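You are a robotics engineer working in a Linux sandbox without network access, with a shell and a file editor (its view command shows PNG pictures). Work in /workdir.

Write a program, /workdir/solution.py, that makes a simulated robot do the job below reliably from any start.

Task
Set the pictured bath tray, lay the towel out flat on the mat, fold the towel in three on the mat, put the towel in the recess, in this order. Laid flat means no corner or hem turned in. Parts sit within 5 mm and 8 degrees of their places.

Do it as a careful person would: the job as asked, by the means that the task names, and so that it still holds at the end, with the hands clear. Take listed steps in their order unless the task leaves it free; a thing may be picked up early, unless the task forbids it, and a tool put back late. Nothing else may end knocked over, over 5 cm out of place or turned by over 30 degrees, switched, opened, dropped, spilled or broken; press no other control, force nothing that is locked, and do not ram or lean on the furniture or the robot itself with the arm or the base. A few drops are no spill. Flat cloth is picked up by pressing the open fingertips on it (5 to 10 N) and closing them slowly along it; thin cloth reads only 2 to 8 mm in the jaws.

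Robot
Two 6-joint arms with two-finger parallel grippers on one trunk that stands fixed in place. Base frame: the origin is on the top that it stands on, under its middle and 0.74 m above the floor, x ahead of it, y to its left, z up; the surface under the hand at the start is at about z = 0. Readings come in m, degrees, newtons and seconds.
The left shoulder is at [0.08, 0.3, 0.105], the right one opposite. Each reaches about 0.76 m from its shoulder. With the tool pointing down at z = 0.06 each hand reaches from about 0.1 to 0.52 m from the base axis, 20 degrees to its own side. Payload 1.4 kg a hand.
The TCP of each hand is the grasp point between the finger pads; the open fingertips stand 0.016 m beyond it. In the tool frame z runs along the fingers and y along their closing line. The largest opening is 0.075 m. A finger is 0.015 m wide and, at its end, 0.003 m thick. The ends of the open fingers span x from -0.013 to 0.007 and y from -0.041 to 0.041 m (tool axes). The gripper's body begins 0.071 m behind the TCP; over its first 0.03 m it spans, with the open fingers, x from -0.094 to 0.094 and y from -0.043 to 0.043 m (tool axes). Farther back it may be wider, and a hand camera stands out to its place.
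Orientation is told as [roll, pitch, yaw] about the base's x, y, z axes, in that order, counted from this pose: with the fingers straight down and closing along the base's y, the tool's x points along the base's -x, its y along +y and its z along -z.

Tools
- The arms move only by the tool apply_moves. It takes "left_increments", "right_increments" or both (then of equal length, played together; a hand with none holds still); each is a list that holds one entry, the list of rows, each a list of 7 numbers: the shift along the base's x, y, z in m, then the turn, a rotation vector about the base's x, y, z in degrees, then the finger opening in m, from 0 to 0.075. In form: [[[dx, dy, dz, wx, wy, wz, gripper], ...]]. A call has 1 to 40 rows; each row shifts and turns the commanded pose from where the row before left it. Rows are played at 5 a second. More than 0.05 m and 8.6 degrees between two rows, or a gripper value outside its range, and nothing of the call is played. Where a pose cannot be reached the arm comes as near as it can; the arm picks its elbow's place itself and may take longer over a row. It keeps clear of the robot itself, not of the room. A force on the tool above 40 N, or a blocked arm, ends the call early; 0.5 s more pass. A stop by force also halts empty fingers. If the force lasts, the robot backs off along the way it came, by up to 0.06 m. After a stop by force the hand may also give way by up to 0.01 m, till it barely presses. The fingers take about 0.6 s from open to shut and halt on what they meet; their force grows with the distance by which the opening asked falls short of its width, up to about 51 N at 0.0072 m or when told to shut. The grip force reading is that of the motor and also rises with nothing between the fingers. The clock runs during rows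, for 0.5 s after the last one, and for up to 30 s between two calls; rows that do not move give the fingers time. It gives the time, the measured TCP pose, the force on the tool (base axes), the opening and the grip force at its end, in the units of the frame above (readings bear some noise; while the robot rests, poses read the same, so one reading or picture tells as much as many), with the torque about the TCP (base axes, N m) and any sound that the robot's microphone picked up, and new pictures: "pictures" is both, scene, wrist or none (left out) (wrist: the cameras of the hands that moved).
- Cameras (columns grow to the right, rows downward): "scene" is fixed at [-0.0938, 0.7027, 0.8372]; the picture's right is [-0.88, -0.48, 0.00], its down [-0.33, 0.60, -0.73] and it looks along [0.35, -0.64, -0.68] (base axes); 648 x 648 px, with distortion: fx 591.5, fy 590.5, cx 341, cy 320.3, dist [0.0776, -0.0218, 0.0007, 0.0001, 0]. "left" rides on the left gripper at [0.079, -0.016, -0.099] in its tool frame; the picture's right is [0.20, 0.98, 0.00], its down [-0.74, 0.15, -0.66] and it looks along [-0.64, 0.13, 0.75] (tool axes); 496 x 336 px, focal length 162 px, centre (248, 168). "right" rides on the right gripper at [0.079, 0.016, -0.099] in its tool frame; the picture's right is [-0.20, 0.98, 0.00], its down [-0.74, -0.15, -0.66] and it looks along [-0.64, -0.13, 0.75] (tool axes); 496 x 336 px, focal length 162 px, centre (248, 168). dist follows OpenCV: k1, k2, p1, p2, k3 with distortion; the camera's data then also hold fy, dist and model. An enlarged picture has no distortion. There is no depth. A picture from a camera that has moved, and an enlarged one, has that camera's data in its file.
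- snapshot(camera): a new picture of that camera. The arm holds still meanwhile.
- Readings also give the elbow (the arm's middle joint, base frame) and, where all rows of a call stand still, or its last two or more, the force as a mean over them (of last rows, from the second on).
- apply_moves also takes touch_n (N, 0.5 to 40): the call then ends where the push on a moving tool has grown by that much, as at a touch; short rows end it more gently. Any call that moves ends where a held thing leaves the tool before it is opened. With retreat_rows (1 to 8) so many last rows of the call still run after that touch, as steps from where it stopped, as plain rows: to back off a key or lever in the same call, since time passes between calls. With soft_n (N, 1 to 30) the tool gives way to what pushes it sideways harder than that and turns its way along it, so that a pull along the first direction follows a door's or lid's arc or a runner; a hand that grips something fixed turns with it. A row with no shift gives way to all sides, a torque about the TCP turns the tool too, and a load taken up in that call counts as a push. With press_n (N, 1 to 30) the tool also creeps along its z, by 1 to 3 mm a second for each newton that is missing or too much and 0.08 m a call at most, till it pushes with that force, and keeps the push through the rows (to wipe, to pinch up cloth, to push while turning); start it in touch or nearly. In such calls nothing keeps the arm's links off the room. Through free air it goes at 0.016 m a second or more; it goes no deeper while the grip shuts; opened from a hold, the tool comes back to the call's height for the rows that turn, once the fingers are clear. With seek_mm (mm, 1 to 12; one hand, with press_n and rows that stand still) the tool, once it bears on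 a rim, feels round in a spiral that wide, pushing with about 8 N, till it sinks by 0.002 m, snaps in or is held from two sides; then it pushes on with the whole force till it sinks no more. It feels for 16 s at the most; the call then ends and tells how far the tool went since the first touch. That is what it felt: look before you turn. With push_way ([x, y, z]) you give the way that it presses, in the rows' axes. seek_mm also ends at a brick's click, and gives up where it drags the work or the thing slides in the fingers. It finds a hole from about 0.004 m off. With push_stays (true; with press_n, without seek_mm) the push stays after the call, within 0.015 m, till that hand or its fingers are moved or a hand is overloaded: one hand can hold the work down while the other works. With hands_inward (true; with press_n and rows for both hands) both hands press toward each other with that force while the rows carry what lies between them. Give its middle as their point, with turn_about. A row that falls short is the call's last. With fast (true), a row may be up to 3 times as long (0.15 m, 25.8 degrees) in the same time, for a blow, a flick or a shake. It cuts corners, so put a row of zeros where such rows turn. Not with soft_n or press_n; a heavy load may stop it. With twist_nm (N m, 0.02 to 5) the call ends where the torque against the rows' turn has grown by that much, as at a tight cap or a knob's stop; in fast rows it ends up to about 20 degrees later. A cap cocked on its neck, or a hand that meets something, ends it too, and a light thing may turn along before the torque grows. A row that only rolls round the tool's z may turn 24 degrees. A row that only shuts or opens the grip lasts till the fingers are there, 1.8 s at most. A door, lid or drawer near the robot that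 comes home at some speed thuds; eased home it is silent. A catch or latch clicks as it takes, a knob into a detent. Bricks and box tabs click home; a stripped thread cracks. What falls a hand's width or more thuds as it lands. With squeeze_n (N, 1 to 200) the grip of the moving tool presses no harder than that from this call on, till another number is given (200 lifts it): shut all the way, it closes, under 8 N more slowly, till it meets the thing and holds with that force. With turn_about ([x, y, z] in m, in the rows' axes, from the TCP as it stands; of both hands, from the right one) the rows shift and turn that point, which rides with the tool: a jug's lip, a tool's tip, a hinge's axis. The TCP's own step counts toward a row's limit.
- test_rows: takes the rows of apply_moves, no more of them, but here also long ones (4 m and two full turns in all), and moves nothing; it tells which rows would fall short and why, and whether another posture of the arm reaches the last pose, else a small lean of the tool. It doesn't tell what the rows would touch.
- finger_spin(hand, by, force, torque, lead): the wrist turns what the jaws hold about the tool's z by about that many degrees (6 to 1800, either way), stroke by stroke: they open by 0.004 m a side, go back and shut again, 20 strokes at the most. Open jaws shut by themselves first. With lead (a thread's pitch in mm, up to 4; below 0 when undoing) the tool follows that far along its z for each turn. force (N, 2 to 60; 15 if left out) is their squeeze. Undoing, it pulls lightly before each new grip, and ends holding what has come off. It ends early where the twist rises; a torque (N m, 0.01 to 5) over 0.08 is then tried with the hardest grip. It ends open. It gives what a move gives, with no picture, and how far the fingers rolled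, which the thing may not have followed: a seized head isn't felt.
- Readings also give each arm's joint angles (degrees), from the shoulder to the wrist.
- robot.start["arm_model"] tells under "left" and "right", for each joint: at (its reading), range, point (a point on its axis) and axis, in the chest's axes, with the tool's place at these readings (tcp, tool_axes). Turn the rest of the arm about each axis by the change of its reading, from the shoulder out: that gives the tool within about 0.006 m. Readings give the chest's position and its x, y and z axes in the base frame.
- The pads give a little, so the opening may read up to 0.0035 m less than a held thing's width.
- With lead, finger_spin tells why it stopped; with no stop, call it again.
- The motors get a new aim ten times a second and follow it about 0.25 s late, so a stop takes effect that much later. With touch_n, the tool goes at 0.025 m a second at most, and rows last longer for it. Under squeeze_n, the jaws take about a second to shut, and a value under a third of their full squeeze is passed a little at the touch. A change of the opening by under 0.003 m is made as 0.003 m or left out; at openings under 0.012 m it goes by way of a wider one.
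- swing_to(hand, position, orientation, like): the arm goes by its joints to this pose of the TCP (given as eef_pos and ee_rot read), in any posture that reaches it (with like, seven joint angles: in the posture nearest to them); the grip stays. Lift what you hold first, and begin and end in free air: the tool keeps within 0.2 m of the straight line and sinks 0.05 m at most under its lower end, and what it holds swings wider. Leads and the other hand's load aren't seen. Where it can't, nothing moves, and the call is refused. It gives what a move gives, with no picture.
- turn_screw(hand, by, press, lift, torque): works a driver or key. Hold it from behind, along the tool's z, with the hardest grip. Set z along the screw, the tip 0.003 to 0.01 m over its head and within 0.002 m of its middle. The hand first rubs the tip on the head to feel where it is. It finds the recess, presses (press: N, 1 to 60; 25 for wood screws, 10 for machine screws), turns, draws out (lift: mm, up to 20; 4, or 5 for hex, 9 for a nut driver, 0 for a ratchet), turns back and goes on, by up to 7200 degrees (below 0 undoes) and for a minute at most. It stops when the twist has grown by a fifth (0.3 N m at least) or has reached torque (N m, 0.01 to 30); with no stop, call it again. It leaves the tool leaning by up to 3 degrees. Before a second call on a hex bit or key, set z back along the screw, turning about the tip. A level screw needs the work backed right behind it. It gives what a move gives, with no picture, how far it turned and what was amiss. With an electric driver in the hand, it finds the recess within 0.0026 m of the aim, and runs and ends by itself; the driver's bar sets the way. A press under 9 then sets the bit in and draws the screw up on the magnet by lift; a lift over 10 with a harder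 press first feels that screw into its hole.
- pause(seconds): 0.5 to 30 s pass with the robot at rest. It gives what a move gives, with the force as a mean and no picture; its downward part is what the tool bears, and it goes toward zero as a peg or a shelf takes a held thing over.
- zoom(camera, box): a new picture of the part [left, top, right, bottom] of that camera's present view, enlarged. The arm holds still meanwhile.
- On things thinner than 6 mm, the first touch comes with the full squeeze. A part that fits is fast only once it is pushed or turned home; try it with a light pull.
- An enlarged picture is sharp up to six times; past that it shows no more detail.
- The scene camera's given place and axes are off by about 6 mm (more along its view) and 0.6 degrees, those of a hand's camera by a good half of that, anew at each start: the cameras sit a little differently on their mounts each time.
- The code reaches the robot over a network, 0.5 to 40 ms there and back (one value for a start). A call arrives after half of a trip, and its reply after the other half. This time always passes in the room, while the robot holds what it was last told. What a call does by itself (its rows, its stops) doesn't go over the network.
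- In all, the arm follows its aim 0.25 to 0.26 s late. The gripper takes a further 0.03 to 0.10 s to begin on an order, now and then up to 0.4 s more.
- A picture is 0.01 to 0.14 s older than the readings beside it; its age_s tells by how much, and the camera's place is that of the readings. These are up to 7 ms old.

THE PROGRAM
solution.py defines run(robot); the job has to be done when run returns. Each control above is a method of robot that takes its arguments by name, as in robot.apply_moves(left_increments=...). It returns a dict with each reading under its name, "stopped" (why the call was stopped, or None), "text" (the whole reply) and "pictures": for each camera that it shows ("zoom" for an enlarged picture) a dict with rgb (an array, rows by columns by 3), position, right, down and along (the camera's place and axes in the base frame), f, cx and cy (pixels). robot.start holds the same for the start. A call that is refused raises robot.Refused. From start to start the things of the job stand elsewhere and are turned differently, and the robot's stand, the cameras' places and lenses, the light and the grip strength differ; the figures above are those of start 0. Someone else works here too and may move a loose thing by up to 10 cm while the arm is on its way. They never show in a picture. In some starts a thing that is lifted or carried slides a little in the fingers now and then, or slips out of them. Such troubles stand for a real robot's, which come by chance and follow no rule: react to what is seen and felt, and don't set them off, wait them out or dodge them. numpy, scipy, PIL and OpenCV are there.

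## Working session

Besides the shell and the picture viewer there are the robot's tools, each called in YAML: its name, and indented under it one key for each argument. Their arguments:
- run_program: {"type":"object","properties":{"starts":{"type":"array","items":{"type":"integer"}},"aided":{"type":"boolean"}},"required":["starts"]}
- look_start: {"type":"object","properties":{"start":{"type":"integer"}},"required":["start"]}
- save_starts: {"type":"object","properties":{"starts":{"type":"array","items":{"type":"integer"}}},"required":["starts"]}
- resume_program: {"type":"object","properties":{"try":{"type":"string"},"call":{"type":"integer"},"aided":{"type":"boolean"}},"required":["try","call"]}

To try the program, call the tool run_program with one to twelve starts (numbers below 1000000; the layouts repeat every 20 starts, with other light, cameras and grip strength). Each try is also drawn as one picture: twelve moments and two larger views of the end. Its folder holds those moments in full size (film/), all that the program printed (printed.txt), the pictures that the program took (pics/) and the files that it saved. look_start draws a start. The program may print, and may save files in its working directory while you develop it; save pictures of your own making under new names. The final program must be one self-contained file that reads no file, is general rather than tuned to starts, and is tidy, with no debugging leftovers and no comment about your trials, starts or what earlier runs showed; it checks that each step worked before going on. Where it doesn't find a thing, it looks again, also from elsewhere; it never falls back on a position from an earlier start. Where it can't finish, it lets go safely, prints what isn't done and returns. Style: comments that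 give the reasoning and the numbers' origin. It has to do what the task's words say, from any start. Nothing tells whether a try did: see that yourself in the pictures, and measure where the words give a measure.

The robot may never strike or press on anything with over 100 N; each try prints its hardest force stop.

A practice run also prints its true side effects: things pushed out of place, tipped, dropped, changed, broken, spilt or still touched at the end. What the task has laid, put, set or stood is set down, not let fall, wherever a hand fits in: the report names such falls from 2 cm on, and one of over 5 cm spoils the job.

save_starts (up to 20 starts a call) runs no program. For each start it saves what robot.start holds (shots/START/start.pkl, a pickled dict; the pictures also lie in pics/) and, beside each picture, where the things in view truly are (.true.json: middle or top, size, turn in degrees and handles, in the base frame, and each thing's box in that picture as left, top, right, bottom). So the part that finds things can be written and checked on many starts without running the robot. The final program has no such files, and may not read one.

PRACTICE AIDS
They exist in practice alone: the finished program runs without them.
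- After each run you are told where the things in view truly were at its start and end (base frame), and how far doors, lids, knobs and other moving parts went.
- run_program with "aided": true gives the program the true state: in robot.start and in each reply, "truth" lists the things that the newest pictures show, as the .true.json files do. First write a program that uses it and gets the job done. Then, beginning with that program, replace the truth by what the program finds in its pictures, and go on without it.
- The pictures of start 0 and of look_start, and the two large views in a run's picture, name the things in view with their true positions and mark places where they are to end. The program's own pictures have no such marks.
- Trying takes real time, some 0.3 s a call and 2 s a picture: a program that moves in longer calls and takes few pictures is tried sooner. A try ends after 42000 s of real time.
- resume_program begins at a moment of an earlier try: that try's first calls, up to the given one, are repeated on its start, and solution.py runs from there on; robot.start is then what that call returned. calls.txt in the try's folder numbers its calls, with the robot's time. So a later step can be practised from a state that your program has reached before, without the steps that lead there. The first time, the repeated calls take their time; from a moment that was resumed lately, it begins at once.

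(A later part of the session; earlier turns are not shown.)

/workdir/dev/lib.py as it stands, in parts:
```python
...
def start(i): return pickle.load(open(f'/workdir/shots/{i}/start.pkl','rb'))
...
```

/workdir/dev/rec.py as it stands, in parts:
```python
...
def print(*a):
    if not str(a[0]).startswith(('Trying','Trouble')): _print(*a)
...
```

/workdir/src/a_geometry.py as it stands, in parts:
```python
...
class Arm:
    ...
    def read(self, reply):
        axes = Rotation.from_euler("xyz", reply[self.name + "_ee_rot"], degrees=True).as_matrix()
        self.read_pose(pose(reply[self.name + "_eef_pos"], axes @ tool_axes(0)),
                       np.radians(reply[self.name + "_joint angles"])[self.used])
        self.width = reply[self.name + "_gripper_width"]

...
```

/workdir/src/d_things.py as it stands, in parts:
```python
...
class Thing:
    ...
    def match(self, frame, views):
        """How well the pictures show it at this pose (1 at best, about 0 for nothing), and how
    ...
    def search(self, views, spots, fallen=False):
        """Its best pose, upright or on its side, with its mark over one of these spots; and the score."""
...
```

run_program:
  starts: [40,41,42,43,44,45,46,47,48,49,50,51]
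  aided: true

```text
start 40: the program ran to its end; ended at 552 s after 321 calls; force stops 0; side effects: none; picture: runs/022_start40/film.png
truly, at the start (base frame, m): bath oil bottle middle [0.486, -0.422, 0.044], turned 71.0 degrees; lotion bottle middle [0.479, -0.539, 0.044], turned 110.0 degrees; mouthwash bottle middle [0.41, -0.431, 0.044], turned 14.0 degrees; cotton bud tub middle [0.387, -0.51, 0.038], turned 107.0 degrees; tub lid middle [0.23, -0.553, 0.009], turned -86.0 degrees; soap dish middle [0.301, -0.441, 0.009], turned -3.0 degrees; soap bar middle [0.212, -0.411, 0.011], turned -128.0 degrees; towel middle [0.372, 0.429, 0.024], its own corners [[0.447, 0.475, 0.004], [0.431, 0.344, 0.003], [0.263, 0.344, 0.003], [0.409, 0.511, 0.007]], 26% lying open; mat top [0.36, 0.085, 0.0], turned -90.0 degrees; recess top [0.355, -0.186, 0.006], turned -90.0 degrees; shampoo miniature middle [0.339, -0.614, 0.039], turned -44.0 degrees; soap carton middle [0.22, -0.684, 0.01], turned -87.0 degrees; comb carton middle [0.284, -0.66, 0.009], turned -84.0 degrees; face wipes pack middle [0.23, -0.8, 0.009], turned -90.0 degrees; toothbrush carton middle [0.402, -0.702, 0.01], turned -75.0 degrees; toothbrush carton middle [0.358, -0.785, 0.01], turned -80.0 degrees
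truly, at the end (base frame, m): bath oil bottle middle [0.367, -0.307, 0.052], turned -20.0 degrees; lotion bottle middle [0.428, -0.306, 0.052], turned -106.0 degrees; mouthwash bottle middle [0.492, -0.306, 0.052], turned 30.0 degrees; cotton bud tub middle [0.43, -0.438, 0.02], turned -3.0 degrees; tub lid middle [0.23, -0.553, 0.009], turned -86.0 degrees; soap dish middle [0.219, -0.306, 0.026], turned -90.0 degrees; soap bar middle [0.22, -0.304, 0.039], turned -89.0 degrees; towel middle [0.372, 0.429, 0.024], its own corners [[0.447, 0.475, 0.004], [0.431, 0.344, 0.003], [0.263, 0.344, 0.003], [0.409, 0.511, 0.007]], 26% lying open; mat top [0.36, 0.085, 0.0], turned -90.0 degrees; recess top [0.355, -0.186, 0.006], turned -90.0 degrees; bath tray middle [0.355, -0.235, 0.012], turned -90.0 degrees; bath tray leaflet middle [0.635, -0.2, 0.133], turned -90.0 degrees; shampoo miniature middle [0.339, -0.614, 0.039], turned -44.0 degrees; face wipes pack middle [0.485, -0.632, 0.009], turned 0.0 degrees; comb carton middle [0.284, -0.66, 0.009], turned -84.0 degrees
['tub', 'lid']
552

start 41: the program ran to its end; ended at 994 s after 450 calls; force stops 0; side effects: none; picture: runs/022_start41/film.png
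truly, at the start (base frame, m): bath oil bottle middle [0.354, -0.358, 0.044], turned 57.0 degrees; lotion bottle middle [0.591, -0.419, 0.044], turned -64.0 degrees; mouthwash bottle middle [0.384, -0.487, 0.044], turned 164.0 degrees; cotton bud tub middle [0.447, -0.372, 0.038], turned 171.0 degrees; tub lid middle [0.179, -0.414, 0.009], turned -162.0 degrees; soap dish middle [0.271, -0.385, 0.009], turned 175.0 degrees; soap bar middle [0.32, -0.477, 0.011], turned -73.0 degrees; towel middle [0.35, 0.502, 0.019], its own corners [[0.442, 0.561, 0.003], [0.433, 0.423, 0.003], [0.281, 0.374, 0.003], [0.317, 0.636, 0.003]], 36% lying open; recess top [0.305, -0.136, 0.006], turned -90.0 degrees; shampoo miniature middle [0.289, -0.564, 0.039], turned -44.0 degrees; comb carton middle [0.234, -0.61, 0.009], turned -84.0 degrees; soap carton middle [0.17, -0.634, 0.01], turned -87.0 degrees; toothbrush carton middle [0.352, -0.652, 0.01], turned -75.0 degrees; face wipes pack middle [0.435, -0.582, 0.009], turned 0.0 degrees; face wipes pack middle [0.18, -0.75, 0.009], turned -90.0 degrees; toothbrush carton middle [0.308, -0.735, 0.01], turned -80.0 degrees
truly, at the end (base frame, m): bath oil bottle middle [0.29, -0.345, 0.015], turned 86.0 degrees; lotion bottle middle [0.379, -0.257, 0.052], turned -9.0 degrees; mouthwash bottle middle [0.44, -0.257, 0.052], turned 94.0 degrees; cotton bud tub middle [0.644, -0.54, 0.02], turned 140.0 degrees; tub lid middle [0.179, -0.414, 0.009], turned -162.0 degrees; soap dish middle [0.265, -0.385, 0.009], turned 179.0 degrees; soap bar middle [0.32, -0.477, 0.011], turned -73.0 degrees; towel middle [0.35, 0.502, 0.019], its own corners [[0.442, 0.561, 0.003], [0.433, 0.423, 0.003], [0.281, 0.374, 0.003], [0.317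, 0.636, 0.003]], 36% lying open; recess top [0.305, -0.136, 0.006], turned -90.0 degrees; bath tray leaflet middle [0.585, -0.148, 0.133], turned -90.0 degrees; bath tray middle [0.305, -0.185, 0.012], turned -90.0 degrees; face wipes pack middle [0.435, -0.582, 0.009], turned 0.0 degrees; shampoo miniature middle [0.289, -0.564, 0.039], turned -44.0 degrees; toothbrush carton middle [0.352, -0.652, 0.01], turned -75.0 degrees; comb carton middle [0.234, -0.61, 0.009], turned -84.0 degrees
truly, parts that move: light switch rocker turns from -7 (shut) to 7 (open) degrees: 7 at the start, 7 to 7 on the way, 7 at the end
['bath oil', 'tub', 'lid', 'dish', 'soap']
994

start 42: the program ran to its end; ended at 720 s after 335 calls; force stops 0; side effects: none; picture: runs/022_start42/film.png
truly, at the start (base frame, m): bath oil bottle middle [0.275, -0.555, 0.044], turned -115.0 degrees; lotion bottle middle [0.537, -0.455, 0.044], turned -139.0 degrees; mouthwash bottle middle [0.454, -0.454, 0.044], turned 95.0 degrees; cotton bud tub middle [0.39, -0.412, 0.038], turned -68.0 degrees; tub lid middle [0.064, -0.482, 0.009], turned 164.0 degrees; soap dish middle [0.601, -0.561, 0.009], turned -143.0 degrees; soap bar middle [0.218, -0.467, 0.011], turned -33.0 degrees; towel middle [0.402, 0.363, 0.023], its own corners [[0.483, 0.435, 0.003], [0.475, 0.297, 0.003], [0.342, 0.248, 0.003], [0.415, 0.455, 0.004]], 25% lying open; mat top [0.36, 0.085, 0.0], turned -90.0 degrees; recess top [0.355, -0.186, 0.006], turned -90.0 degrees; shampoo miniature middle [0.339, -0.614, 0.039], turned -44.0 degrees; comb carton middle [0.284, -0.66, 0.009], turned -84.0 degrees; soap carton middle [0.22, -0.684, 0.01], turned -87.0 degrees; bath tray middle [0.355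, -0.235, 0.012], turned -90.0 degrees; toothbrush carton middle [0.402, -0.702, 0.01], turned -75.0 degrees; face wipes pack middle [0.485, -0.632, 0.009], turned 0.0 degrees
truly, at the end (base frame, m): bath oil bottle middle [0.333, -0.378, 0.032], turned -36.0 degrees; lotion bottle middle [0.429, -0.306, 0.052], turned -170.0 degrees; mouthwash bottle middle [0.412, -0.394, 0.026], turned 115.0 degrees; cotton bud tub middle [0.318, -0.556, 0.02], turned -94.0 degrees; tub lid middle [0.064, -0.482, 0.009], turned 164.0 degrees; soap dish middle [0.219, -0.307, 0.026], turned -90.0 degrees; soap bar middle [0.217, -0.306, 0.039], turned -90.0 degrees; towel middle [0.402, 0.363, 0.023], its own corners [[0.483, 0.435, 0.003], [0.475, 0.297, 0.003], [0.342, 0.248, 0.003], [0.415, 0.455, 0.004]], 25% lying open; mat top [0.36, 0.085, 0.0], turned -90.0 degrees; recess top [0.355, -0.186, 0.006], turned -90.0 degrees; bath tray middle [0.355, -0.235, 0.012], turned -90.0 degrees; shampoo miniature middle [0.339, -0.614, 0.039], turned -44.0 degrees; face wipes pack middle [0.485, -0.632, 0.009], turned 0.0 degrees; comb carton middle [0.284, -0.66, 0.009], turned -84.0 degrees; toothbrush carton middle [0.402, -0.702, 0.01], turned -75.0 degrees; soap carton middle [0.22, -0.684, 0.01], turned -87.0 degrees
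truly, parts that move: light switch rocker turns from -7 (shut) to 7 (open) degrees: 7 at the start, 7 to 7 on the way, 7 at the end
['mouthwash', 'bath oil', 'tub', 'lid']
720

start 43: the program ran to its end; ended at 1075 s after 533 calls; force stops 0; side effects: none; picture: runs/022_start43/film.png
truly, at the start (base frame, m): bath oil bottle middle [0.49, -0.45, 0.044], turned -169.0 degrees; lotion bottle middle [0.627, -0.465, 0.044], turned -156.0 degrees; mouthwash bottle middle [0.116, -0.522, 0.044], turned -79.0 degrees; cotton bud tub middle [0.194, -0.531, 0.038], turned 162.0 degrees; tub lid middle [0.394, -0.462, 0.009], turned 99.0 degrees; soap dish middle [0.308, -0.427, 0.009], turned -6.0 degrees; soap bar middle [0.208, -0.444, 0.011], turned 166.0 degrees; towel middle [0.345, 0.466, 0.018], its own corners [[0.457, 0.513, 0.003], [0.428, 0.39, 0.003], [0.256, 0.335, 0.003], [0.328, 0.598, 0.003]], 40% lying open; mat top [0.36, 0.085, 0.0], turned -90.0 degrees; recess top [0.355, -0.186, 0.006], turned -90.0 degrees; shampoo miniature middle [0.339, -0.614, 0.039], turned -44.0 degrees; comb carton middle [0.284, -0.66, 0.009], turned -84.0 degrees; soap carton middle [0.22, -0.684, 0.01], turned -87.0 degrees; bath tray middle [0.355, -0.235, 0.012], turned -90.0 degrees; toothbrush carton middle [0.402, -0.702, 0.01], turned -75.0 degrees; face wipes pack middle [0.485, -0.632, 0.009], turned 0.0 degrees
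truly, at the end (base frame, m): bath oil bottle middle [0.402, -0.441, 0.015], turned 49.0 degrees; lotion bottle middle [0.416, -0.3, 0.039], turned -111.0 degrees; mouthwash bottle middle [0.464, -0.383, 0.015], turned 105.0 degrees; cotton bud tub middle [0.3, -0.316, 0.043], turned 178.0 degrees; tub lid middle [0.379, -0.479, 0.009], turned 103.0 degrees; soap dish middle [0.221, -0.308, 0.026], turned -89.0 degrees; soap bar middle [0.222, -0.308, 0.039], turned 90.0 degrees; towel middle [0.345, 0.466, 0.018], its own corners [[0.457, 0.513, 0.003], [0.428, 0.39, 0.003], [0.256, 0.335, 0.003], [0.328, 0.598, 0.003]], 40% lying open; mat top [0.36, 0.085, 0.0], turned -90.0 degrees; recess top [0.355, -0.186, 0.006], turned -90.0 degrees; bath tray middle [0.355, -0.235, 0.012], turned -90.0 degrees; shampoo miniature middle [0.339, -0.614, 0.039], turned -44.0 degrees; bath tray leaflet middle [0.636, -0.199, 0.133], turned -90.0 degrees
truly, parts that move: light switch rocker turns from -7 (shut) to 7 (open) degrees: 7 at the start, 7 to 7 on the way, 7 at the end
['mouthwash', 'lotion', 'bath oil', 'tub', 'lid']
1075

start 44: the program ran to its end; ended at 894 s after 374 calls; force stops 0; side effects: none; picture: runs/022_start44/film.png
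truly, at the start (base frame, m): bath oil bottle middle [0.265, -0.532, 0.044], turned 68.0 degrees; lotion bottle middle [0.465, -0.569, 0.044], turned 18.0 degrees; mouthwash bottle middle [0.61, -0.457, 0.044], turned 179.0 degrees; cotton bud tub middle [0.494, -0.483, 0.038], turned -7.0 degrees; tub lid middle [0.342, -0.533, 0.009], turned 148.0 degrees; soap dish middle [0.34, -0.425, 0.009], turned 19.0 degrees; soap bar middle [0.24, -0.448, 0.011], turned 133.0 degrees; towel middle [0.426, 0.434, 0.016], its own corners [[0.538, 0.444, 0.003], [0.481, 0.326, 0.003], [0.316, 0.347, 0.003], [0.408, 0.581, 0.003]], 42% lying open; mat top [0.36, 0.085, 0.0], turned -90.0 degrees; recess top [0.355, -0.186, 0.006], turned -90.0 degrees; shampoo miniature middle [0.339, -0.614, 0.039], turned -44.0 degrees; comb carton middle [0.284, -0.66, 0.009], turned -84.0 degrees; soap carton middle [0.22, -0.684, 0.01], turned -87.0 degrees; bath tray middle [0.355, -0.235, 0.012], turned -90.0 degrees; toothbrush carton middle [0.402, -0.702, 0.01], turned -75.0 degrees; face wipes pack middle [0.485, -0.632, 0.009], turned 0.0 degrees
truly, at the end (base frame, m): bath oil bottle middle [0.368, -0.306, 0.052], turned 34.0 degrees; lotion bottle middle [0.414, -0.405, 0.015], turned 19.0 degrees; mouthwash bottle middle [0.49, -0.306, 0.052], turned 47.0 degrees; cotton bud tub middle [0.358, -0.436, 0.034], turned -79.0 degrees; tub lid middle [0.342, -0.533, 0.009], turned 148.0 degrees; soap dish middle [0.348, -0.43, 0.009], turned 18.0 degrees; soap bar middle [0.236, -0.448, 0.011], turned 131.0 degrees; towel middle [0.426, 0.434, 0.016], its own corners [[0.538, 0.444, 0.003], [0.481, 0.326, 0.003], [0.316, 0.347, 0.003], [0.408, 0.581, 0.003]], 42% lying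 open; mat top [0.36, 0.085, 0.0], turned -90.0 degrees; recess top [0.355, -0.186, 0.006], turned -90.0 degrees; bath tray middle [0.355, -0.235, 0.012], turned -90.0 degrees; shampoo miniature middle [0.339, -0.614, 0.039], turned -44.0 degrees; face wipes pack middle [0.485, -0.632, 0.009], turned 0.0 degrees; comb carton middle [0.284, -0.66, 0.009], turned -84.0 degrees; toothbrush carton middle [0.402, -0.702, 0.01], turned -75.0 degrees; bath tray leaflet middle [0.644, -0.196, 0.133], turned -87.0 degrees
truly, parts that move: light switch rocker turns from -7 (shut) to 7 (open) degrees: 7 at the start, 7 to 7 on the way, 7 at the end
['lotion', 'tub', 'lid', 'dish', 'soap']
894

start 45: the program ran to its end; ended at 1030 s after 481 calls; force stops 0; side effects: none; picture: runs/022_start45/film.png
truly, at the start (base frame, m): bath oil bottle middle [0.273, -0.487, 0.044], turned 130.0 degrees; lotion bottle middle [0.5, -0.556, 0.044], turned 78.0 degrees; mouthwash bottle middle [0.329, -0.446, 0.044], turned 24.0 degrees; cotton bud tub middle [0.297, -0.554, 0.038], turned 79.0 degrees; tub lid middle [0.166, -0.52, 0.009], turned 162.0 degrees; soap dish middle [0.422, -0.479, 0.009], turned 112.0 degrees; soap bar middle [0.24, -0.41, 0.011], turned 92.0 degrees; towel middle [0.473, 0.364, 0.024], its own corners [[0.559, 0.435, 0.003], [0.565, 0.324, 0.003], [0.464, 0.245, 0.01], [0.448, 0.457, 0.003]], 26% lying open; mat top [0.36, 0.085, 0.0], turned -90.0 degrees; recess top [0.355, -0.186, 0.006], turned -90.0 degrees; soap carton middle [0.22, -0.684, 0.01], turned -87.0 degrees; comb carton middle [0.284, -0.66, 0.009], turned -84.0 degrees; shampoo miniature middle [0.339, -0.614, 0.039], turned -44.0 degrees; face wipes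 pack middle [0.23, -0.8, 0.009], turned -90.0 degrees; toothbrush carton middle [0.402, -0.702, 0.01], turned -75.0 degrees; toothbrush carton middle [0.358, -0.785, 0.01], turned -80.0 degrees
truly, at the end (base frame, m): bath oil bottle middle [0.367, -0.4, 0.015], turned 130.0 degrees; lotion bottle middle [0.428, -0.307, 0.052], turned 107.0 degrees; mouthwash bottle middle [-0.019, -0.53, 0.015], turned -152.0 degrees; cotton bud tub middle [0.297, -0.306, 0.05], turned 114.0 degrees; tub lid middle [0.297, -0.306, 0.087], turned 120.0 degrees; soap dish middle [0.203, -0.383, 0.024], turned -120.0 degrees; soap bar middle [0.253, -0.413, 0.011], turned 80.0 degrees; towel middle [0.473, 0.364, 0.024], its own corners [[0.559, 0.435, 0.003], [0.565, 0.324, 0.003], [0.464, 0.245, 0.01], [0.448, 0.457, 0.003]], 26% lying open; mat top [0.36, 0.085, 0.0], turned -90.0 degrees; recess top [0.355, -0.186, 0.006], turned -90.0 degrees; shampoo miniature middle [0.339, -0.614, 0.039], turned -44.0 degrees; bath tray middle [0.355, -0.235, 0.012], turned -90.0 degrees; comb carton middle [0.284, -0.66, 0.009], turned -84.0 degrees; soap carton middle [0.22, -0.684, 0.01], turned -87.0 degrees; face wipes pack middle [0.485, -0.632, 0.009], turned 0.0 degrees; toothbrush carton middle [0.402, -0.702, 0.01], turned -75.0 degrees
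['mouthwash', 'bath oil', 'dish', 'soap']
1030

start 46: the program ran to its end; ended at 821 s after 364 calls; force stops 0; side effects: none; picture: runs/022_start46/film.png
truly, at the start (base frame, m): bath oil bottle middle [0.28, -0.549, 0.044], turned -137.0 degrees; lotion bottle middle [0.644, -0.483, 0.044], turned -55.0 degrees; mouthwash bottle middle [0.104, -0.517, 0.044], turned 13.0 degrees; cotton bud tub middle [0.496, -0.438, 0.038], turned -152.0 degrees; tub lid middle [0.362, -0.542, 0.009], turned 125.0 degrees; soap dish middle [0.284, -0.425, 0.009], turned -72.0 degrees; soap bar middle [0.133, -0.581, 0.011], turned -14.0 degrees; towel middle [0.433, 0.442, 0.02], its own corners [[0.53, 0.502, 0.003], [0.497, 0.379, 0.003], [0.433, 0.298, 0.026], [0.422, 0.555, 0.003]], 31% lying open; mat top [0.36, 0.085, 0.0], turned -90.0 degrees; recess top [0.355, -0.186, 0.006], turned -90.0 degrees; shampoo miniature middle [0.339, -0.614, 0.039], turned -44.0 degrees; comb carton middle [0.284, -0.66, 0.009], turned -84.0 degrees; soap carton middle [0.22, -0.684, 0.01], turned -87.0 degrees; toothbrush carton middle [0.402, -0.702, 0.01], turned -75.0 degrees; bath tray middle [0.355, -0.235, 0.012], turned -90.0 degrees; face wipes pack middle [0.485, -0.632, 0.009], turned 0.0 degrees
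truly, at the end (base frame, m): bath oil bottle middle [0.366, -0.307, 0.052], turned -26.0 degrees; lotion bottle middle [0.506, -0.504, 0.015], turned -89.0 degrees; mouthwash bottle middle [0.49, -0.308, 0.052], turned -21.0 degrees; cotton bud tub middle [0.555, -0.433, 0.02], turned -87.0 degrees; tub lid middle [0.362, -0.542, 0.009], turned 125.0 degrees; soap dish middle [0.262, -0.378, 0.025], turned -81.0 degrees; soap bar middle [0.133, -0.581, 0.011], turned -14.0 degrees; towel middle [0.433, 0.442, 0.02], its own corners [[0.53, 0.502, 0.003], [0.497, 0.379, 0.003], [0.433, 0.298, 0.026], [0.422, 0.555, 0.003]], 31% lying open; mat top [0.36, 0.085, 0.0], turned -90.0 degrees; recess top [0.355, -0.186, 0.006], turned -90.0 degrees; bath tray middle [0.355, -0.235, 0.012], turned -90.0 degrees; bath tray leaflet middle [0.635, -0.2, 0.133], turned -90.0 degrees; shampoo miniature middle [0.339, -0.614, 0.039], turned -44.0 degrees
truly, parts that move: light switch rocker turns from -7 (shut) to 7 (open) degrees: 7 at the start, 7 to 7 on the way, 7 at the end
['lotion', 'tub', 'lid', 'dish', 'soap']
821

start 47: the program ran to its end; ended at 785 s after 369 calls; force stops 0; side effects: none; picture: runs/022_start47/film.png
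truly, at the start (base frame, m): bath oil bottle middle [0.614, -0.495, 0.044], turned -116.0 degrees; lotion bottle middle [0.507, -0.466, 0.044], turned -119.0 degrees; mouthwash bottle middle [0.435, -0.552, 0.044], turned -141.0 degrees; cotton bud tub middle [0.443, -0.446, 0.038], turned 39.0 degrees; tub lid middle [0.193, -0.412, 0.009], turned 137.0 degrees; soap dish middle [0.333, -0.47, 0.009], turned -20.0 degrees; soap bar middle [0.054, -0.497, 0.011], turned 79.0 degrees; towel middle [0.396, 0.475, 0.018], its own corners [[0.495, 0.538, 0.003], [0.487, 0.408, 0.003], [0.322, 0.353, 0.003], [0.339, 0.603, 0.003]], 39% lying open; mat top [0.36, 0.085, 0.0], turned -90.0 degrees; recess top [0.355, -0.186, 0.006], turned -90.0 degrees; shampoo miniature middle [0.339, -0.614, 0.039], turned -44.0 degrees; comb carton middle [0.284, -0.66, 0.009], turned -84.0 degrees; soap carton middle [0.22, -0.684, 0.01], turned -87.0 degrees; bath tray middle [0.355, -0.235, 0.012], turned -90.0 degrees; toothbrush carton middle [0.402, -0.702, 0.01], turned -75.0 degrees; face wipes pack middle [0.485, -0.632, 0.009], turned 0.0 degrees
truly, at the end (base frame, m): bath oil bottle middle [0.366, -0.307, 0.052], turned 40.0 degrees; lotion bottle middle [0.452, -0.291, 0.039], turned -12.0 degrees; mouthwash bottle middle [0.492, -0.306, 0.052], turned -53.0 degrees; cotton bud tub middle [0.334, -0.381, 0.038], turned 51.0 degrees; tub lid middle [0.193, -0.412, 0.009], turned 137.0 degrees; soap dish middle [0.219, -0.307, 0.026], turned -90.0 degrees; soap bar middle [0.219, -0.309, 0.039], turned 90.0 degrees; towel middle [0.396, 0.475, 0.018], its own corners [[0.495, 0.538, 0.003], [0.487, 0.408, 0.003], [0.322, 0.353, 0.003], [0.339, 0.603, 0.003]],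 39% lying open; mat top [0.36, 0.085, 0.0], turned -90.0 degrees; recess top [0.355, -0.186, 0.006], turned -90.0 degrees; bath tray middle [0.355, -0.235, 0.012], turned -90.0 degrees; shampoo miniature middle [0.339, -0.614, 0.039], turned -44.0 degrees; face wipes pack middle [0.485, -0.632, 0.009], turned 0.0 degrees; comb carton middle [0.284, -0.66, 0.009], turned -84.0 degrees; toothbrush carton middle [0.402, -0.702, 0.01], turned -75.0 degrees; bath tray leaflet middle [0.635, -0.199, 0.133], turned -90.0 degrees
truly, parts that move: light switch rocker turns from -7 (shut) to 7 (open) degrees: 7 at the start, 7 to 7 on the way, 7 at the end
['lotion', 'tub', 'lid']
784

start 48: the program ran to its end; ended at 1102 s after 564 calls; force stops 1, the hardest at 40 N; side effects: none; picture: runs/022_start48/film.png
truly, at the start (base frame, m): bath oil bottle middle [0.193, -0.521, 0.044], turned -51.0 degrees; lotion bottle middle [0.48, -0.536, 0.044], turned 116.0 degrees; mouthwash bottle middle [0.284, -0.456, 0.044], turned -152.0 degrees; cotton bud tub middle [0.57, -0.47, 0.038], turned -131.0 degrees; tub lid middle [0.38, -0.482, 0.009], turned -2.0 degrees; soap dish middle [0.425, -0.414, 0.009], turned 179.0 degrees; soap bar middle [0.224, -0.44, 0.011], turned -103.0 degrees; towel middle [0.403, 0.432, 0.018], its own corners [[0.505, 0.491, 0.003], [0.483, 0.357, 0.003], [0.325, 0.304, 0.003], [0.373, 0.562, 0.004]], 36% lying open; mat top [0.36, 0.085, 0.0], turned -90.0 degrees; recess top [0.355, -0.186, 0.006], turned -90.0 degrees; shampoo miniature middle [0.339, -0.614, 0.039], turned -44.0 degrees; comb carton middle [0.284, -0.66, 0.009], turned -84.0 degrees; soap carton middle [0.22, -0.684, 0.01], turned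 -87.0 degrees; bath tray middle [0.355, -0.235, 0.012], turned -90.0 degrees; toothbrush carton middle [0.402, -0.702, 0.01], turned -75.0 degrees; face wipes pack middle [0.485, -0.632, 0.009], turned 0.0 degrees
truly, at the end (base frame, m): bath oil bottle middle [0.366, -0.306, 0.052], turned -67.0 degrees; lotion bottle middle [0.388, -0.386, 0.015], turned 96.0 degrees; mouthwash bottle middle [0.508, -0.319, 0.039], turned -50.0 degrees; cotton bud tub middle [0.298, -0.308, 0.05], turned -138.0 degrees; tub lid middle [0.312, -0.487, 0.009], turned 124.0 degrees; soap dish middle [0.377, -0.454, 0.009], turned 134.0 degrees; soap bar middle [0.224, -0.44, 0.011], turned -103.0 degrees; towel middle [0.403, 0.432, 0.018], its own corners [[0.505, 0.491, 0.003], [0.483, 0.357, 0.003], [0.325, 0.304, 0.003], [0.373, 0.562, 0.004]], 36% lying open; mat top [0.36, 0.085, 0.0], turned -90.0 degrees; recess top [0.355, -0.186, 0.006], turned -90.0 degrees; shampoo miniature middle [0.339, -0.614, 0.039], turned -44.0 degrees; comb carton middle [0.284, -0.66, 0.009], turned -84.0 degrees; face wipes pack middle [0.485, -0.632, 0.009], turned 0.0 degrees; toothbrush carton middle [0.402, -0.702, 0.01], turned -75.0 degrees; soap carton middle [0.22, -0.684, 0.01], turned -87.0 degrees; bath tray middle [0.355, -0.235, 0.012], turned -90.0 degrees
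truly, parts that move: light switch rocker turns from -7 (shut) to 7 (open) degrees: 7 at the start, 7 to 7 on the way, 7 at the end
time up
1102

start 49: the program ran to its end; ended at 857 s after 361 calls; force stops 1, the hardest at 44 N; side effects: none; picture: runs/022_start49/film.png
truly, at the start (base frame, m): bath oil bottle middle [0.433, -0.308, 0.044], turned -37.0 degrees; lotion bottle middle [0.212, -0.326, 0.044], turned 40.0 degrees; mouthwash bottle middle [0.556, -0.356, 0.044], turned -9.0 degrees; cotton bud tub middle [0.47, -0.418, 0.038], turned 97.0 degrees; tub lid middle [0.27, -0.412, 0.009], turned 128.0 degrees; soap dish middle [0.33, -0.327, 0.009], turned -5.0 degrees; soap bar middle [0.152, -0.485, 0.011], turned -11.0 degrees; towel middle [0.473, 0.549, 0.022], its own corners [[0.579, 0.553, 0.003], [0.5, 0.461, 0.003], [0.394, 0.44, 0.015], [0.516, 0.637, 0.003]], 26% lying open; mat top [0.36, 0.185, 0.0], turned -90.0 degrees; shampoo miniature middle [0.339, -0.514, 0.039], turned -44.0 degrees; comb carton middle [0.284, -0.56, 0.009], turned -84.0 degrees; soap carton middle [0.22, -0.584, 0.01], turned -87.0 degrees; toothbrush carton middle [0.402, -0.602, 0.01], turned -75.0 degrees; face wipes pack middle [0.485, -0.532, 0.009], turned 0.0 degrees; toothbrush carton middle [0.358, -0.685, 0.01], turned -80.0 degrees; face wipes pack middle [0.23, -0.7, 0.009], turned -90.0 degrees
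truly, at the end (base frame, m): bath oil bottle middle [0.368, -0.206, 0.052], turned -128.0 degrees; lotion bottle middle [0.445, -0.275, 0.015], turned 90.0 degrees; mouthwash bottle middle [0.458, -0.363, 0.015], turned -81.0 degrees; cotton bud tub middle [0.324, -0.237, 0.044], turned 121.0 degrees; tub lid middle [0.27, -0.412, 0.009], turned 128.0 degrees; soap dish middle [0.262, -0.285, 0.024], turned 31.0 degrees; soap bar middle [0.152, -0.485, 0.011], turned -11.0 degrees; towel middle [0.473, 0.549, 0.022], its own corners [[0.579, 0.553, 0.003], [0.5, 0.461, 0.003], [0.394, 0.44, 0.015], [0.516, 0.637, 0.003]], 26% lying open; mat top [0.36, 0.185, 0.0], turned -90.0 degrees; recess top [0.355, -0.086, 0.006], turned -90.0 degrees; bath tray middle [0.355, -0.135, 0.012], turned -90.0 degrees; shampoo miniature middle [0.339, -0.514, 0.039], turned -44.0 degrees; comb carton middle [0.284, -0.56, 0.009], turned -84.0 degrees; bath tray leaflet middle [0.635, -0.1, 0.133], turned -90.0 degrees; soap carton middle [0.22, -0.584, 0.01], turned -87.0 degrees; face wipes pack middle [0.485, -0.532, 0.009], turned 0.0 degrees
truly, parts that move: light switch rocker turns from -7 (shut) to 7 (open) degrees: 7 at the start, 7 to 7 on the way, 7 at the end
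['mouthwash', 'lotion', 'tub', 'lid', 'dish', 'soap']
857

start 50: the program ran to its end; ended at 1100 s after 411 calls; force stops 0; side effects: bath tray is still touched; picture: runs/022_start50/film.png
truly, at the start (base frame, m): bath oil bottle middle [0.466, -0.536, 0.044], turned -151.0 degrees; lotion bottle middle [0.286, -0.406, 0.044], turned 89.0 degrees; mouthwash bottle middle [0.415, -0.42, 0.044], turned -81.0 degrees; cotton bud tub middle [0.389, -0.515, 0.038], turned -40.0 degrees; tub lid middle [0.303, -0.473, 0.009], turned -128.0 degrees; soap dish middle [0.551, -0.483, 0.009], turned 53.0 degrees; soap bar middle [0.213, -0.479, 0.011], turned -152.0 degrees; towel middle [0.353, 0.34, 0.023], its own corners [[0.427, 0.411, 0.003], [0.426, 0.273, 0.003], [0.291, 0.228, 0.003], [0.326, 0.461, 0.015]], 24% lying open; mat top [0.36, 0.085, 0.0], turned -90.0 degrees; recess top [0.355, -0.186, 0.006], turned -90.0 degrees; shampoo miniature middle [0.339, -0.614, 0.039], turned -44.0 degrees; soap carton middle [0.22, -0.684, 0.01], turned -87.0 degrees; comb carton middle [0.284, -0.66, 0.009], turned -84.0 degrees; face wipes pack middle [0.23, -0.8, 0.009], turned -90.0 degrees; toothbrush carton middle [0.402, -0.702, 0.01], turned -75.0 degrees; bath tray middle [0.355, -0.235, 0.012], turned -90.0 degrees
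truly, at the end (base frame, m): bath oil bottle middle [0.466, -0.537, 0.044], turned -151.0 degrees; lotion bottle middle [0.421, -0.451, 0.015], turned 117.0 degrees; mouthwash bottle middle [0.445, -0.501, 0.015], turned 71.0 degrees; cotton bud tub middle [0.388, -0.517, 0.038], turned -41.0 degrees; tub lid middle [0.281, -0.504, 0.009], turned -134.0 degrees; soap dish middle [0.22, -0.308, 0.026], turned -90.0 degrees; soap bar middle [0.213, -0.479, 0.011], turned -152.0 degrees; towel middle [0.353, 0.34, 0.023], its own corners [[0.427, 0.411, 0.003], [0.426, 0.273, 0.003], [0.291, 0.228, 0.003], [0.326, 0.461, 0.015]], 24% lying open; mat top [0.36, 0.085, 0.0], turned -90.0 degrees; recess top [0.355, -0.186, 0.006], turned -90.0 degrees; bath tray middle [0.355, -0.235, 0.012], turned -90.0 degrees; shampoo miniature middle [0.339, -0.614, 0.039], turned -44.0 degrees; comb carton middle [0.284, -0.66, 0.009], turned -84.0 degrees; soap carton middle [0.22, -0.684, 0.01], turned -87.0 degrees; face wipes pack middle [0.485, -0.632, 0.009], turned 0.0 degrees; bath tray leaflet middle [0.636, -0.2, 0.133], turned -90.0 degrees
truly, parts that move: light switch rocker turns from -7 (shut) to 7 (open) degrees: 7 at the start, 7 to 7 on the way, 7 at the end
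time up
1100

start 51: the program ran to its end; ended at 693 s after 367 calls; force stops 0; side effects: none; picture: runs/022_start51/film.png
truly, at the start (base frame, m): bath oil bottle middle [0.463, -0.45, 0.044], turned -81.0 degrees; lotion bottle middle [0.648, -0.463, 0.044], turned 20.0 degrees; mouthwash bottle middle [0.342, -0.411, 0.044], turned 135.0 degrees; cotton bud tub middle [0.442, -0.514, 0.038], turned -151.0 degrees; tub lid middle [0.107, -0.478, 0.009], turned -172.0 degrees; soap dish middle [0.215, -0.416, 0.009], turned -163.0 degrees; soap bar middle [0.316, -0.488, 0.011], turned 150.0 degrees; towel middle [0.394, 0.435, 0.017], its own corners [[0.519, 0.463, 0.003], [0.472, 0.355, 0.003], [0.308, 0.306, 0.003], [0.377, 0.567, 0.003]], 39% lying open; mat top [0.36, 0.085, 0.0], turned -90.0 degrees; recess top [0.355, -0.186, 0.006], turned -90.0 degrees; shampoo miniature middle [0.339, -0.614, 0.039], turned -44.0 degrees; comb carton middle [0.284, -0.66, 0.009], turned -84.0 degrees; soap carton middle [0.22, -0.684, 0.01], turned -87.0 degrees; bath tray middle [0.355, -0.235, 0.012], turned -90.0 degrees; toothbrush carton middle [0.402, -0.702, 0.01], turned -75.0 degrees; face wipes pack middle [0.485, -0.632, 0.009], turned 0.0 degrees
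truly, at the end (base frame, m): bath oil bottle middle [0.367, -0.306, 0.052], turned 165.0 degrees; lotion bottle middle [0.429, -0.306, 0.052], turned 24.0 degrees; mouthwash bottle middle [0.48, -0.382, 0.015], turned 89.0 degrees; cotton bud tub middle [0.298, -0.308, 0.05], turned 163.0 degrees; tub lid middle [0.298, -0.308, 0.087], turned -90.0 degrees; soap dish middle [0.219, -0.306, 0.026], turned 90.0 degrees; soap bar middle [0.22, -0.307, 0.039], turned 90.0 degrees; towel middle [0.394, 0.435, 0.017], its own corners [[0.519, 0.463, 0.003], [0.472, 0.355, 0.003], [0.308, 0.306, 0.003], [0.377, 0.567, 0.003]], 39% lying open; mat top [0.36, 0.085, 0.0], turned -90.0 degrees; recess top [0.355, -0.186, 0.006], turned -90.0 degrees; bath tray middle [0.355, -0.235, 0.012], turned -90.0 degrees; shampoo miniature middle [0.339, -0.614, 0.039], turned -44.0 degrees; face wipes pack middle [0.485, -0.632, 0.009], turned 0.0 degrees; comb carton middle [0.284, -0.66, 0.009], turned -84.0 degrees; toothbrush carton middle [0.402, -0.702, 0.01], turned -75.0 degrees; bath tray leaflet middle [0.64, -0.194, 0.133], turned -89.0 degrees
truly, parts that move: light switch rocker turns from -7 (shut) to 7 (open) degrees: 7 at the start, 7 to 7 on the way, 7 at the end
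['mouthwash']
693
```

```bash
cd /workdir/dev; cat > t89.py <<'E'
import re,glob,sys,collections
for f in sorted(glob.glob(f'/workdir/runs/{sys.argv[1]}_*/notes.txt'),key=lambda s:int(re.search(r'start(\d+)',s)[1])):
    L=open(f).read().split('\n');out=[];last=None
    for l in L:
        b=l.split('] ',1)[-1];k=l[1:].split()[0] if l else ''
        if b.startswith('DROP'): m=re.match(r'DROP (\D+) (\S+) \[(.*)\]',b);out.append(f'\n  {m[1][:5]} z{float(m[3].split()[2]):.0f}:');last=None
        elif b.startswith('LIES') and out:
            m=re.match(r'LIES (\D+) \[(.*)\] (\S+) (\S+)',b)
            if m:
                c=[round(float(x)*1000) for x in m[2].split(',')];s=f'@{c[0]},{c[1]},{c[2]}/t{m[3]}'
                if last is None or max(abs(a-b) for a,b in zip(c,last))>6: out.append(s)
                last=c
        elif b.startswith('pick plan') and out and 'face' in b:
            m=re.search(r'pick plan (\D+) \S+ tilt (\S+) \S+ (\w+) face (\d+) to (\d+)',b)
            if (m[3],m[4])!=('tray','0') and (m[3],m[4])!=('tub','0') and (m[3],m[4])!=('dish','0'): out.append(f'[{k}:{m[4]}>{m[3]}{m[5]} l{m[2]}]')
        elif b.startswith(('TROUBLE','FAILED')) and 'forced' not in b:
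            t=re.sub(r'the (mouthwash|lotion|bath oil|tub|lid|dish|soap)|TROUBLE|\bis\b','',b);t={'out of reach':'OOR'}.get(t.strip(),' '.join(t.split())[:22])
            if out and out[-1].split('*')[0]==t: n=int((out[-1]+'*1').split('*')[1]);out[-1]=f'{t}*{n+1}'
            else: out.append(t)
    print(f.split('/')[-2],' '.join(out).replace('FAILED could not be pu','FAIL').replace('no longer where it was','moved?').replace('the fingers missed','miss').replace('cannot be brought to i','asheld').replace('does not go into its p','nogo').replace('not where it was set d','notset'))
E
python3 t89.py 022 | cut -c1-330
```

```text
022_start40 
  mouth z52: @417,-417,44/t0 
  lotio z46: @402,-452,15/t90 [91:90>tray0 l34] moved? @486,-422,44/t0 
  bath  z44: @356,-306,39/t90 [146:90>tray0 l-41] 
  tub z38: @430,-438,20/t90 FAILED was not found FAILED has no tub to g 
  dish z53: @249,-356,33/t0 
  soap z64: @168,-434,11/t180
022_start41 
  mouth z75: @359,-406,15/t90 [40:90>table90 l-1] @52,-557,15/t90 [72:90>tray0 l34] a move was cut short [87:90>table9 l27] @53,-568,44/t0 
  lotio z210: @633,-449,15/t90 OOR [179:90>table90 l36] @70,-560,15/t90 [210:90>tray0 l-33] 
  bath  z52: @290,-330,15/t90 OOR*7 FAIL 
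  tub z54: @644,-540,20/t90 FAILED was not found FAILED has no tub to g OOR @265,-385,9/t0 OOR*7 FAIL FAILED has no dish to 
022_start42 
  mouth z48: @412,-394,26/t75 FAILED was not found 
  lotio z45: @538,-453,44/t0 notset @441,-308,54/t20 
  bath  z54: @333,-378,32/t64 FAILED was not found @318,-556,20/t90 FAILED was not found FAILED has no tub to g [207:0>table0 l35] 
  dish z52: @558,-539,9/t0 [231:0>table0 l21] 
  soap z44: @224,-442,11/t0
022_start43 
  mouth z49: @472,-418,15/t90 OOR*7 FAIL 
  lotio z41: @416,-300,39/t90 FAILED was not found 
  bath  z52: @402,-441,15/t90 OOR*7 FAIL moved? @115,-471,38/t0 
  tub z54: @300,-320,43/t92 FAILED was not found FAILED has no tub to g 
  dish z54: @238,-336,33/t0 
  soap z64: @220,-341,46/t0 nogo @284,-457,11/t0
022_start44 
  mouth z44: @506,-292,39/t90 [44:90>tray0 l-34] 
  lotio z40: @401,-409,15/t90 FAILED was not found 
  bath  z51: @282,-410,15/t90 OOR*5 [187:90>tray0 l34] 
  tub z43: @358,-436,34/t98 FAILED was not found FAILED has no tub to g OOR @348,-430,9/t0 miss moved?*3 miss moved?*2 FAIL FAILED has no dish to 
022_start45 
  mouth z43: @453,-401,15/t90 [37:90>table90 l8] @65,-558,15/t90 [66:90>tray0 l34] a move was stopped in  @-19,-530,15/t90 FAILED was not found 
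  lotio z51: @502,-556,44/t0 
  bath  z50: @367,-400,15/t90 OOR*7 FAIL 
  tub z53: @310,-497,38/t0 moved? @247,-484,38/t0 
  lid z108: @308,-385,9/t0 
  dish z54: @203,-383,24/t22 moved?*2 miss moved?*3 OOR FAIL FAILED has no dish to 
022_start46 
  mouth z48: @415,-506,15/t90 [39:90>table90 l8] @398,-449,15/t90 [71:90>tray0 l34] moved? [84:90>tray0 l34] 
  lotio z44: @506,-504,15/t90 FAILED was not found 
  bath  z41: @273,-499,15/t90 [200:90>tray0 l-34] @555,-433,20/t90 FAILED was not found FAILED has no tub to g 
  dish z54: @262,-378,25/t26 OOR*2 moved?*3 OOR*2 FAIL FAILED has no dish to 
022_start47 
  mouth z55: @424,-386,44/t0 
  lotio z44: @452,-291,39/t90 OOR*7 FAIL 
  bath  z38: @560,-453,15/t90 [169:90>tray0 l34] 
  tub z54: @334,-381,38/t0 OOR*7 FAIL FAILED has no tub to g 
  dish z53: @252,-406,9/t0 
  soap z44: @54,-501,11/t0
022_start48 
  mouth z45: @508,-319,39/t90 OOR*7 FAIL 
  lotio z44: @432,-392,33/t81 FAILED was not found 
  bath  z41: @303,-443,15/t90 [155:90>table9 l-27] @168,-528,44/t0 
  tub z43: @547,-458,38/t0 
  lid z88: @334,-429,9/t180 [283:180>table102 l47] @307,-515,9/t180 moved? @316,-567,9/t180 [345:180>table102 l-40] @352,-514,9/t180 [377:180>table102 l47] @309,-522,9/t180 [424:180>table102 l-33] asheld [447:180>table102 l37] @320,-486,21/t90 [496:90>tub0 l34] [499:90>table33 l-20] @312,-487,9/t0 FAIL a move was stopped in  @39
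  dish z34: @377,-454,9/t0
022_start49 
  mouth z35: @458,-363,15/t90 OOR*7 FAIL 
  lotio z54: @446,-281,15/t90 FAILED was not found 
  bath  z52: @413,-213,39/t90 [159:90>tray0 l-41] 
  tub z56: @349,-272,40/t48 FAILED was not found FAILED has no tub to g a move was stopped in  @330,-330,9/t0 
  dish z49: @262,-285,24/t22 moved?*4 miss moved? FAIL FAILED has no dish to 
022_start50 
  mouth z54: @437,-496,15/t90 OOR*7 FAIL 
  lotio z54: @430,-327,39/t90 [129:90>table90 l-15] a move was stopped in  @415,-447,15/t90 OOR*6 FAIL OOR @466,-537,44/t0 OOR*7 FAIL OOR @389,-516,38/t0 OOR*7 FAIL FAILED has no tub to g [333:0>table0 l21] a move was stopped in  @551,-483,9/t0 [351:0>table0 l21] a move was stopped in  @548,-491,9/t0 [369:0>table0 l35] 
  dish z55: @329,-433,9/t0
022_start51 
  mouth z54: @480,-382,15/t90 FAILED was not found a move was stopped in  @647,-461,44/t0 
  lotio z45: @464,-335,68/t0 
  bath  z46: @317,-423,15/t90 [147:90>tray0 l34] 
  tub z54: @351,-386,38/t0 
  lid z40: @119,-476,9/t0 
  dish z55: @213,-413,9/t0 
  soap z41: @296,-470,11/t0
```

```bash
cd /workdir; ls; wc -l src/*.py; ls dev | tr '\n' ' '; ls runs | tail -20
```

```text
dev
pics
runs
shots
solution.py
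src
src_021
start0
v
   350 src/a_geometry.py
   520 src/b_vision.py
   500 src/c_motion.py
   304 src/d_things.py
   470 src/e_tray.py
   752 src/f_towel.py
    54 src/g_main.py
  2950 total
a1.py a2.py a3.py build.py c0.txt cache.py cache2.py cache3.py cache4.py core0.py core1.py dry.py e1.py e10.py e2.py e3.py e4.py e5.py e6.py e7.py e8.py e9.py e_tray_old.py ed1.py ed2.py ed3.py ed4.py ed5.py ed6.py f_towel_011.txt fake.py fakecloth.py fakeitems.py grip.pkl guard.pkl guards.pkl kin0.py lag.pkl lib.py lids0.pkl lids1.pkl model.py mont.py o0 o1 outl011.pkl p1.py postures.pkl reach.py rec.py sc.py sc2.py sc3.py src_012 src_013 stock.pkl t1.py t10.py t11.py t12.py t13.py t14.py t15.py t16.py t17.py t18.py t19.py t2.py t20.py t21.py t22.py t23.py t24.py t25.py t26.py t27.py t28.py t29.py t3.py t30.py t31.py t32.py t33.py t34.py t35.py t36.py t37.py t38.py t39.py t4.py t40.py t41.py t42.py t43.py t44.py t45.py t46.py t47.py t48.py t49.py t5.py t50.py t51.py t52.py t53.py t54.py t55.py t56.py t57.py t58.py t59.py t6.py t60.py t61.py t62.py t63.py t64.py t65.py t66.py t67.py t68.py t69.py t7.py t70.py t71.py t72.py t73.py t74.py t75.py t8.py t80.py t81.py t82.py t83.py t84.py t85.py t86.py t87.py t88.py t89.py t9.py tcal.py tq.pkl trace0.py trk.pkl trk0.py trk1.py vis0.py 021_start32
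021_start33
021_start34
021_start35
021_start36
021_start37
021_start38
021_start39
022_start40
022_start41
022_start42
022_start43
022_start44
022_start45
022_start46
022_start47
022_start48
022_start49
022_start50
022_start51
```

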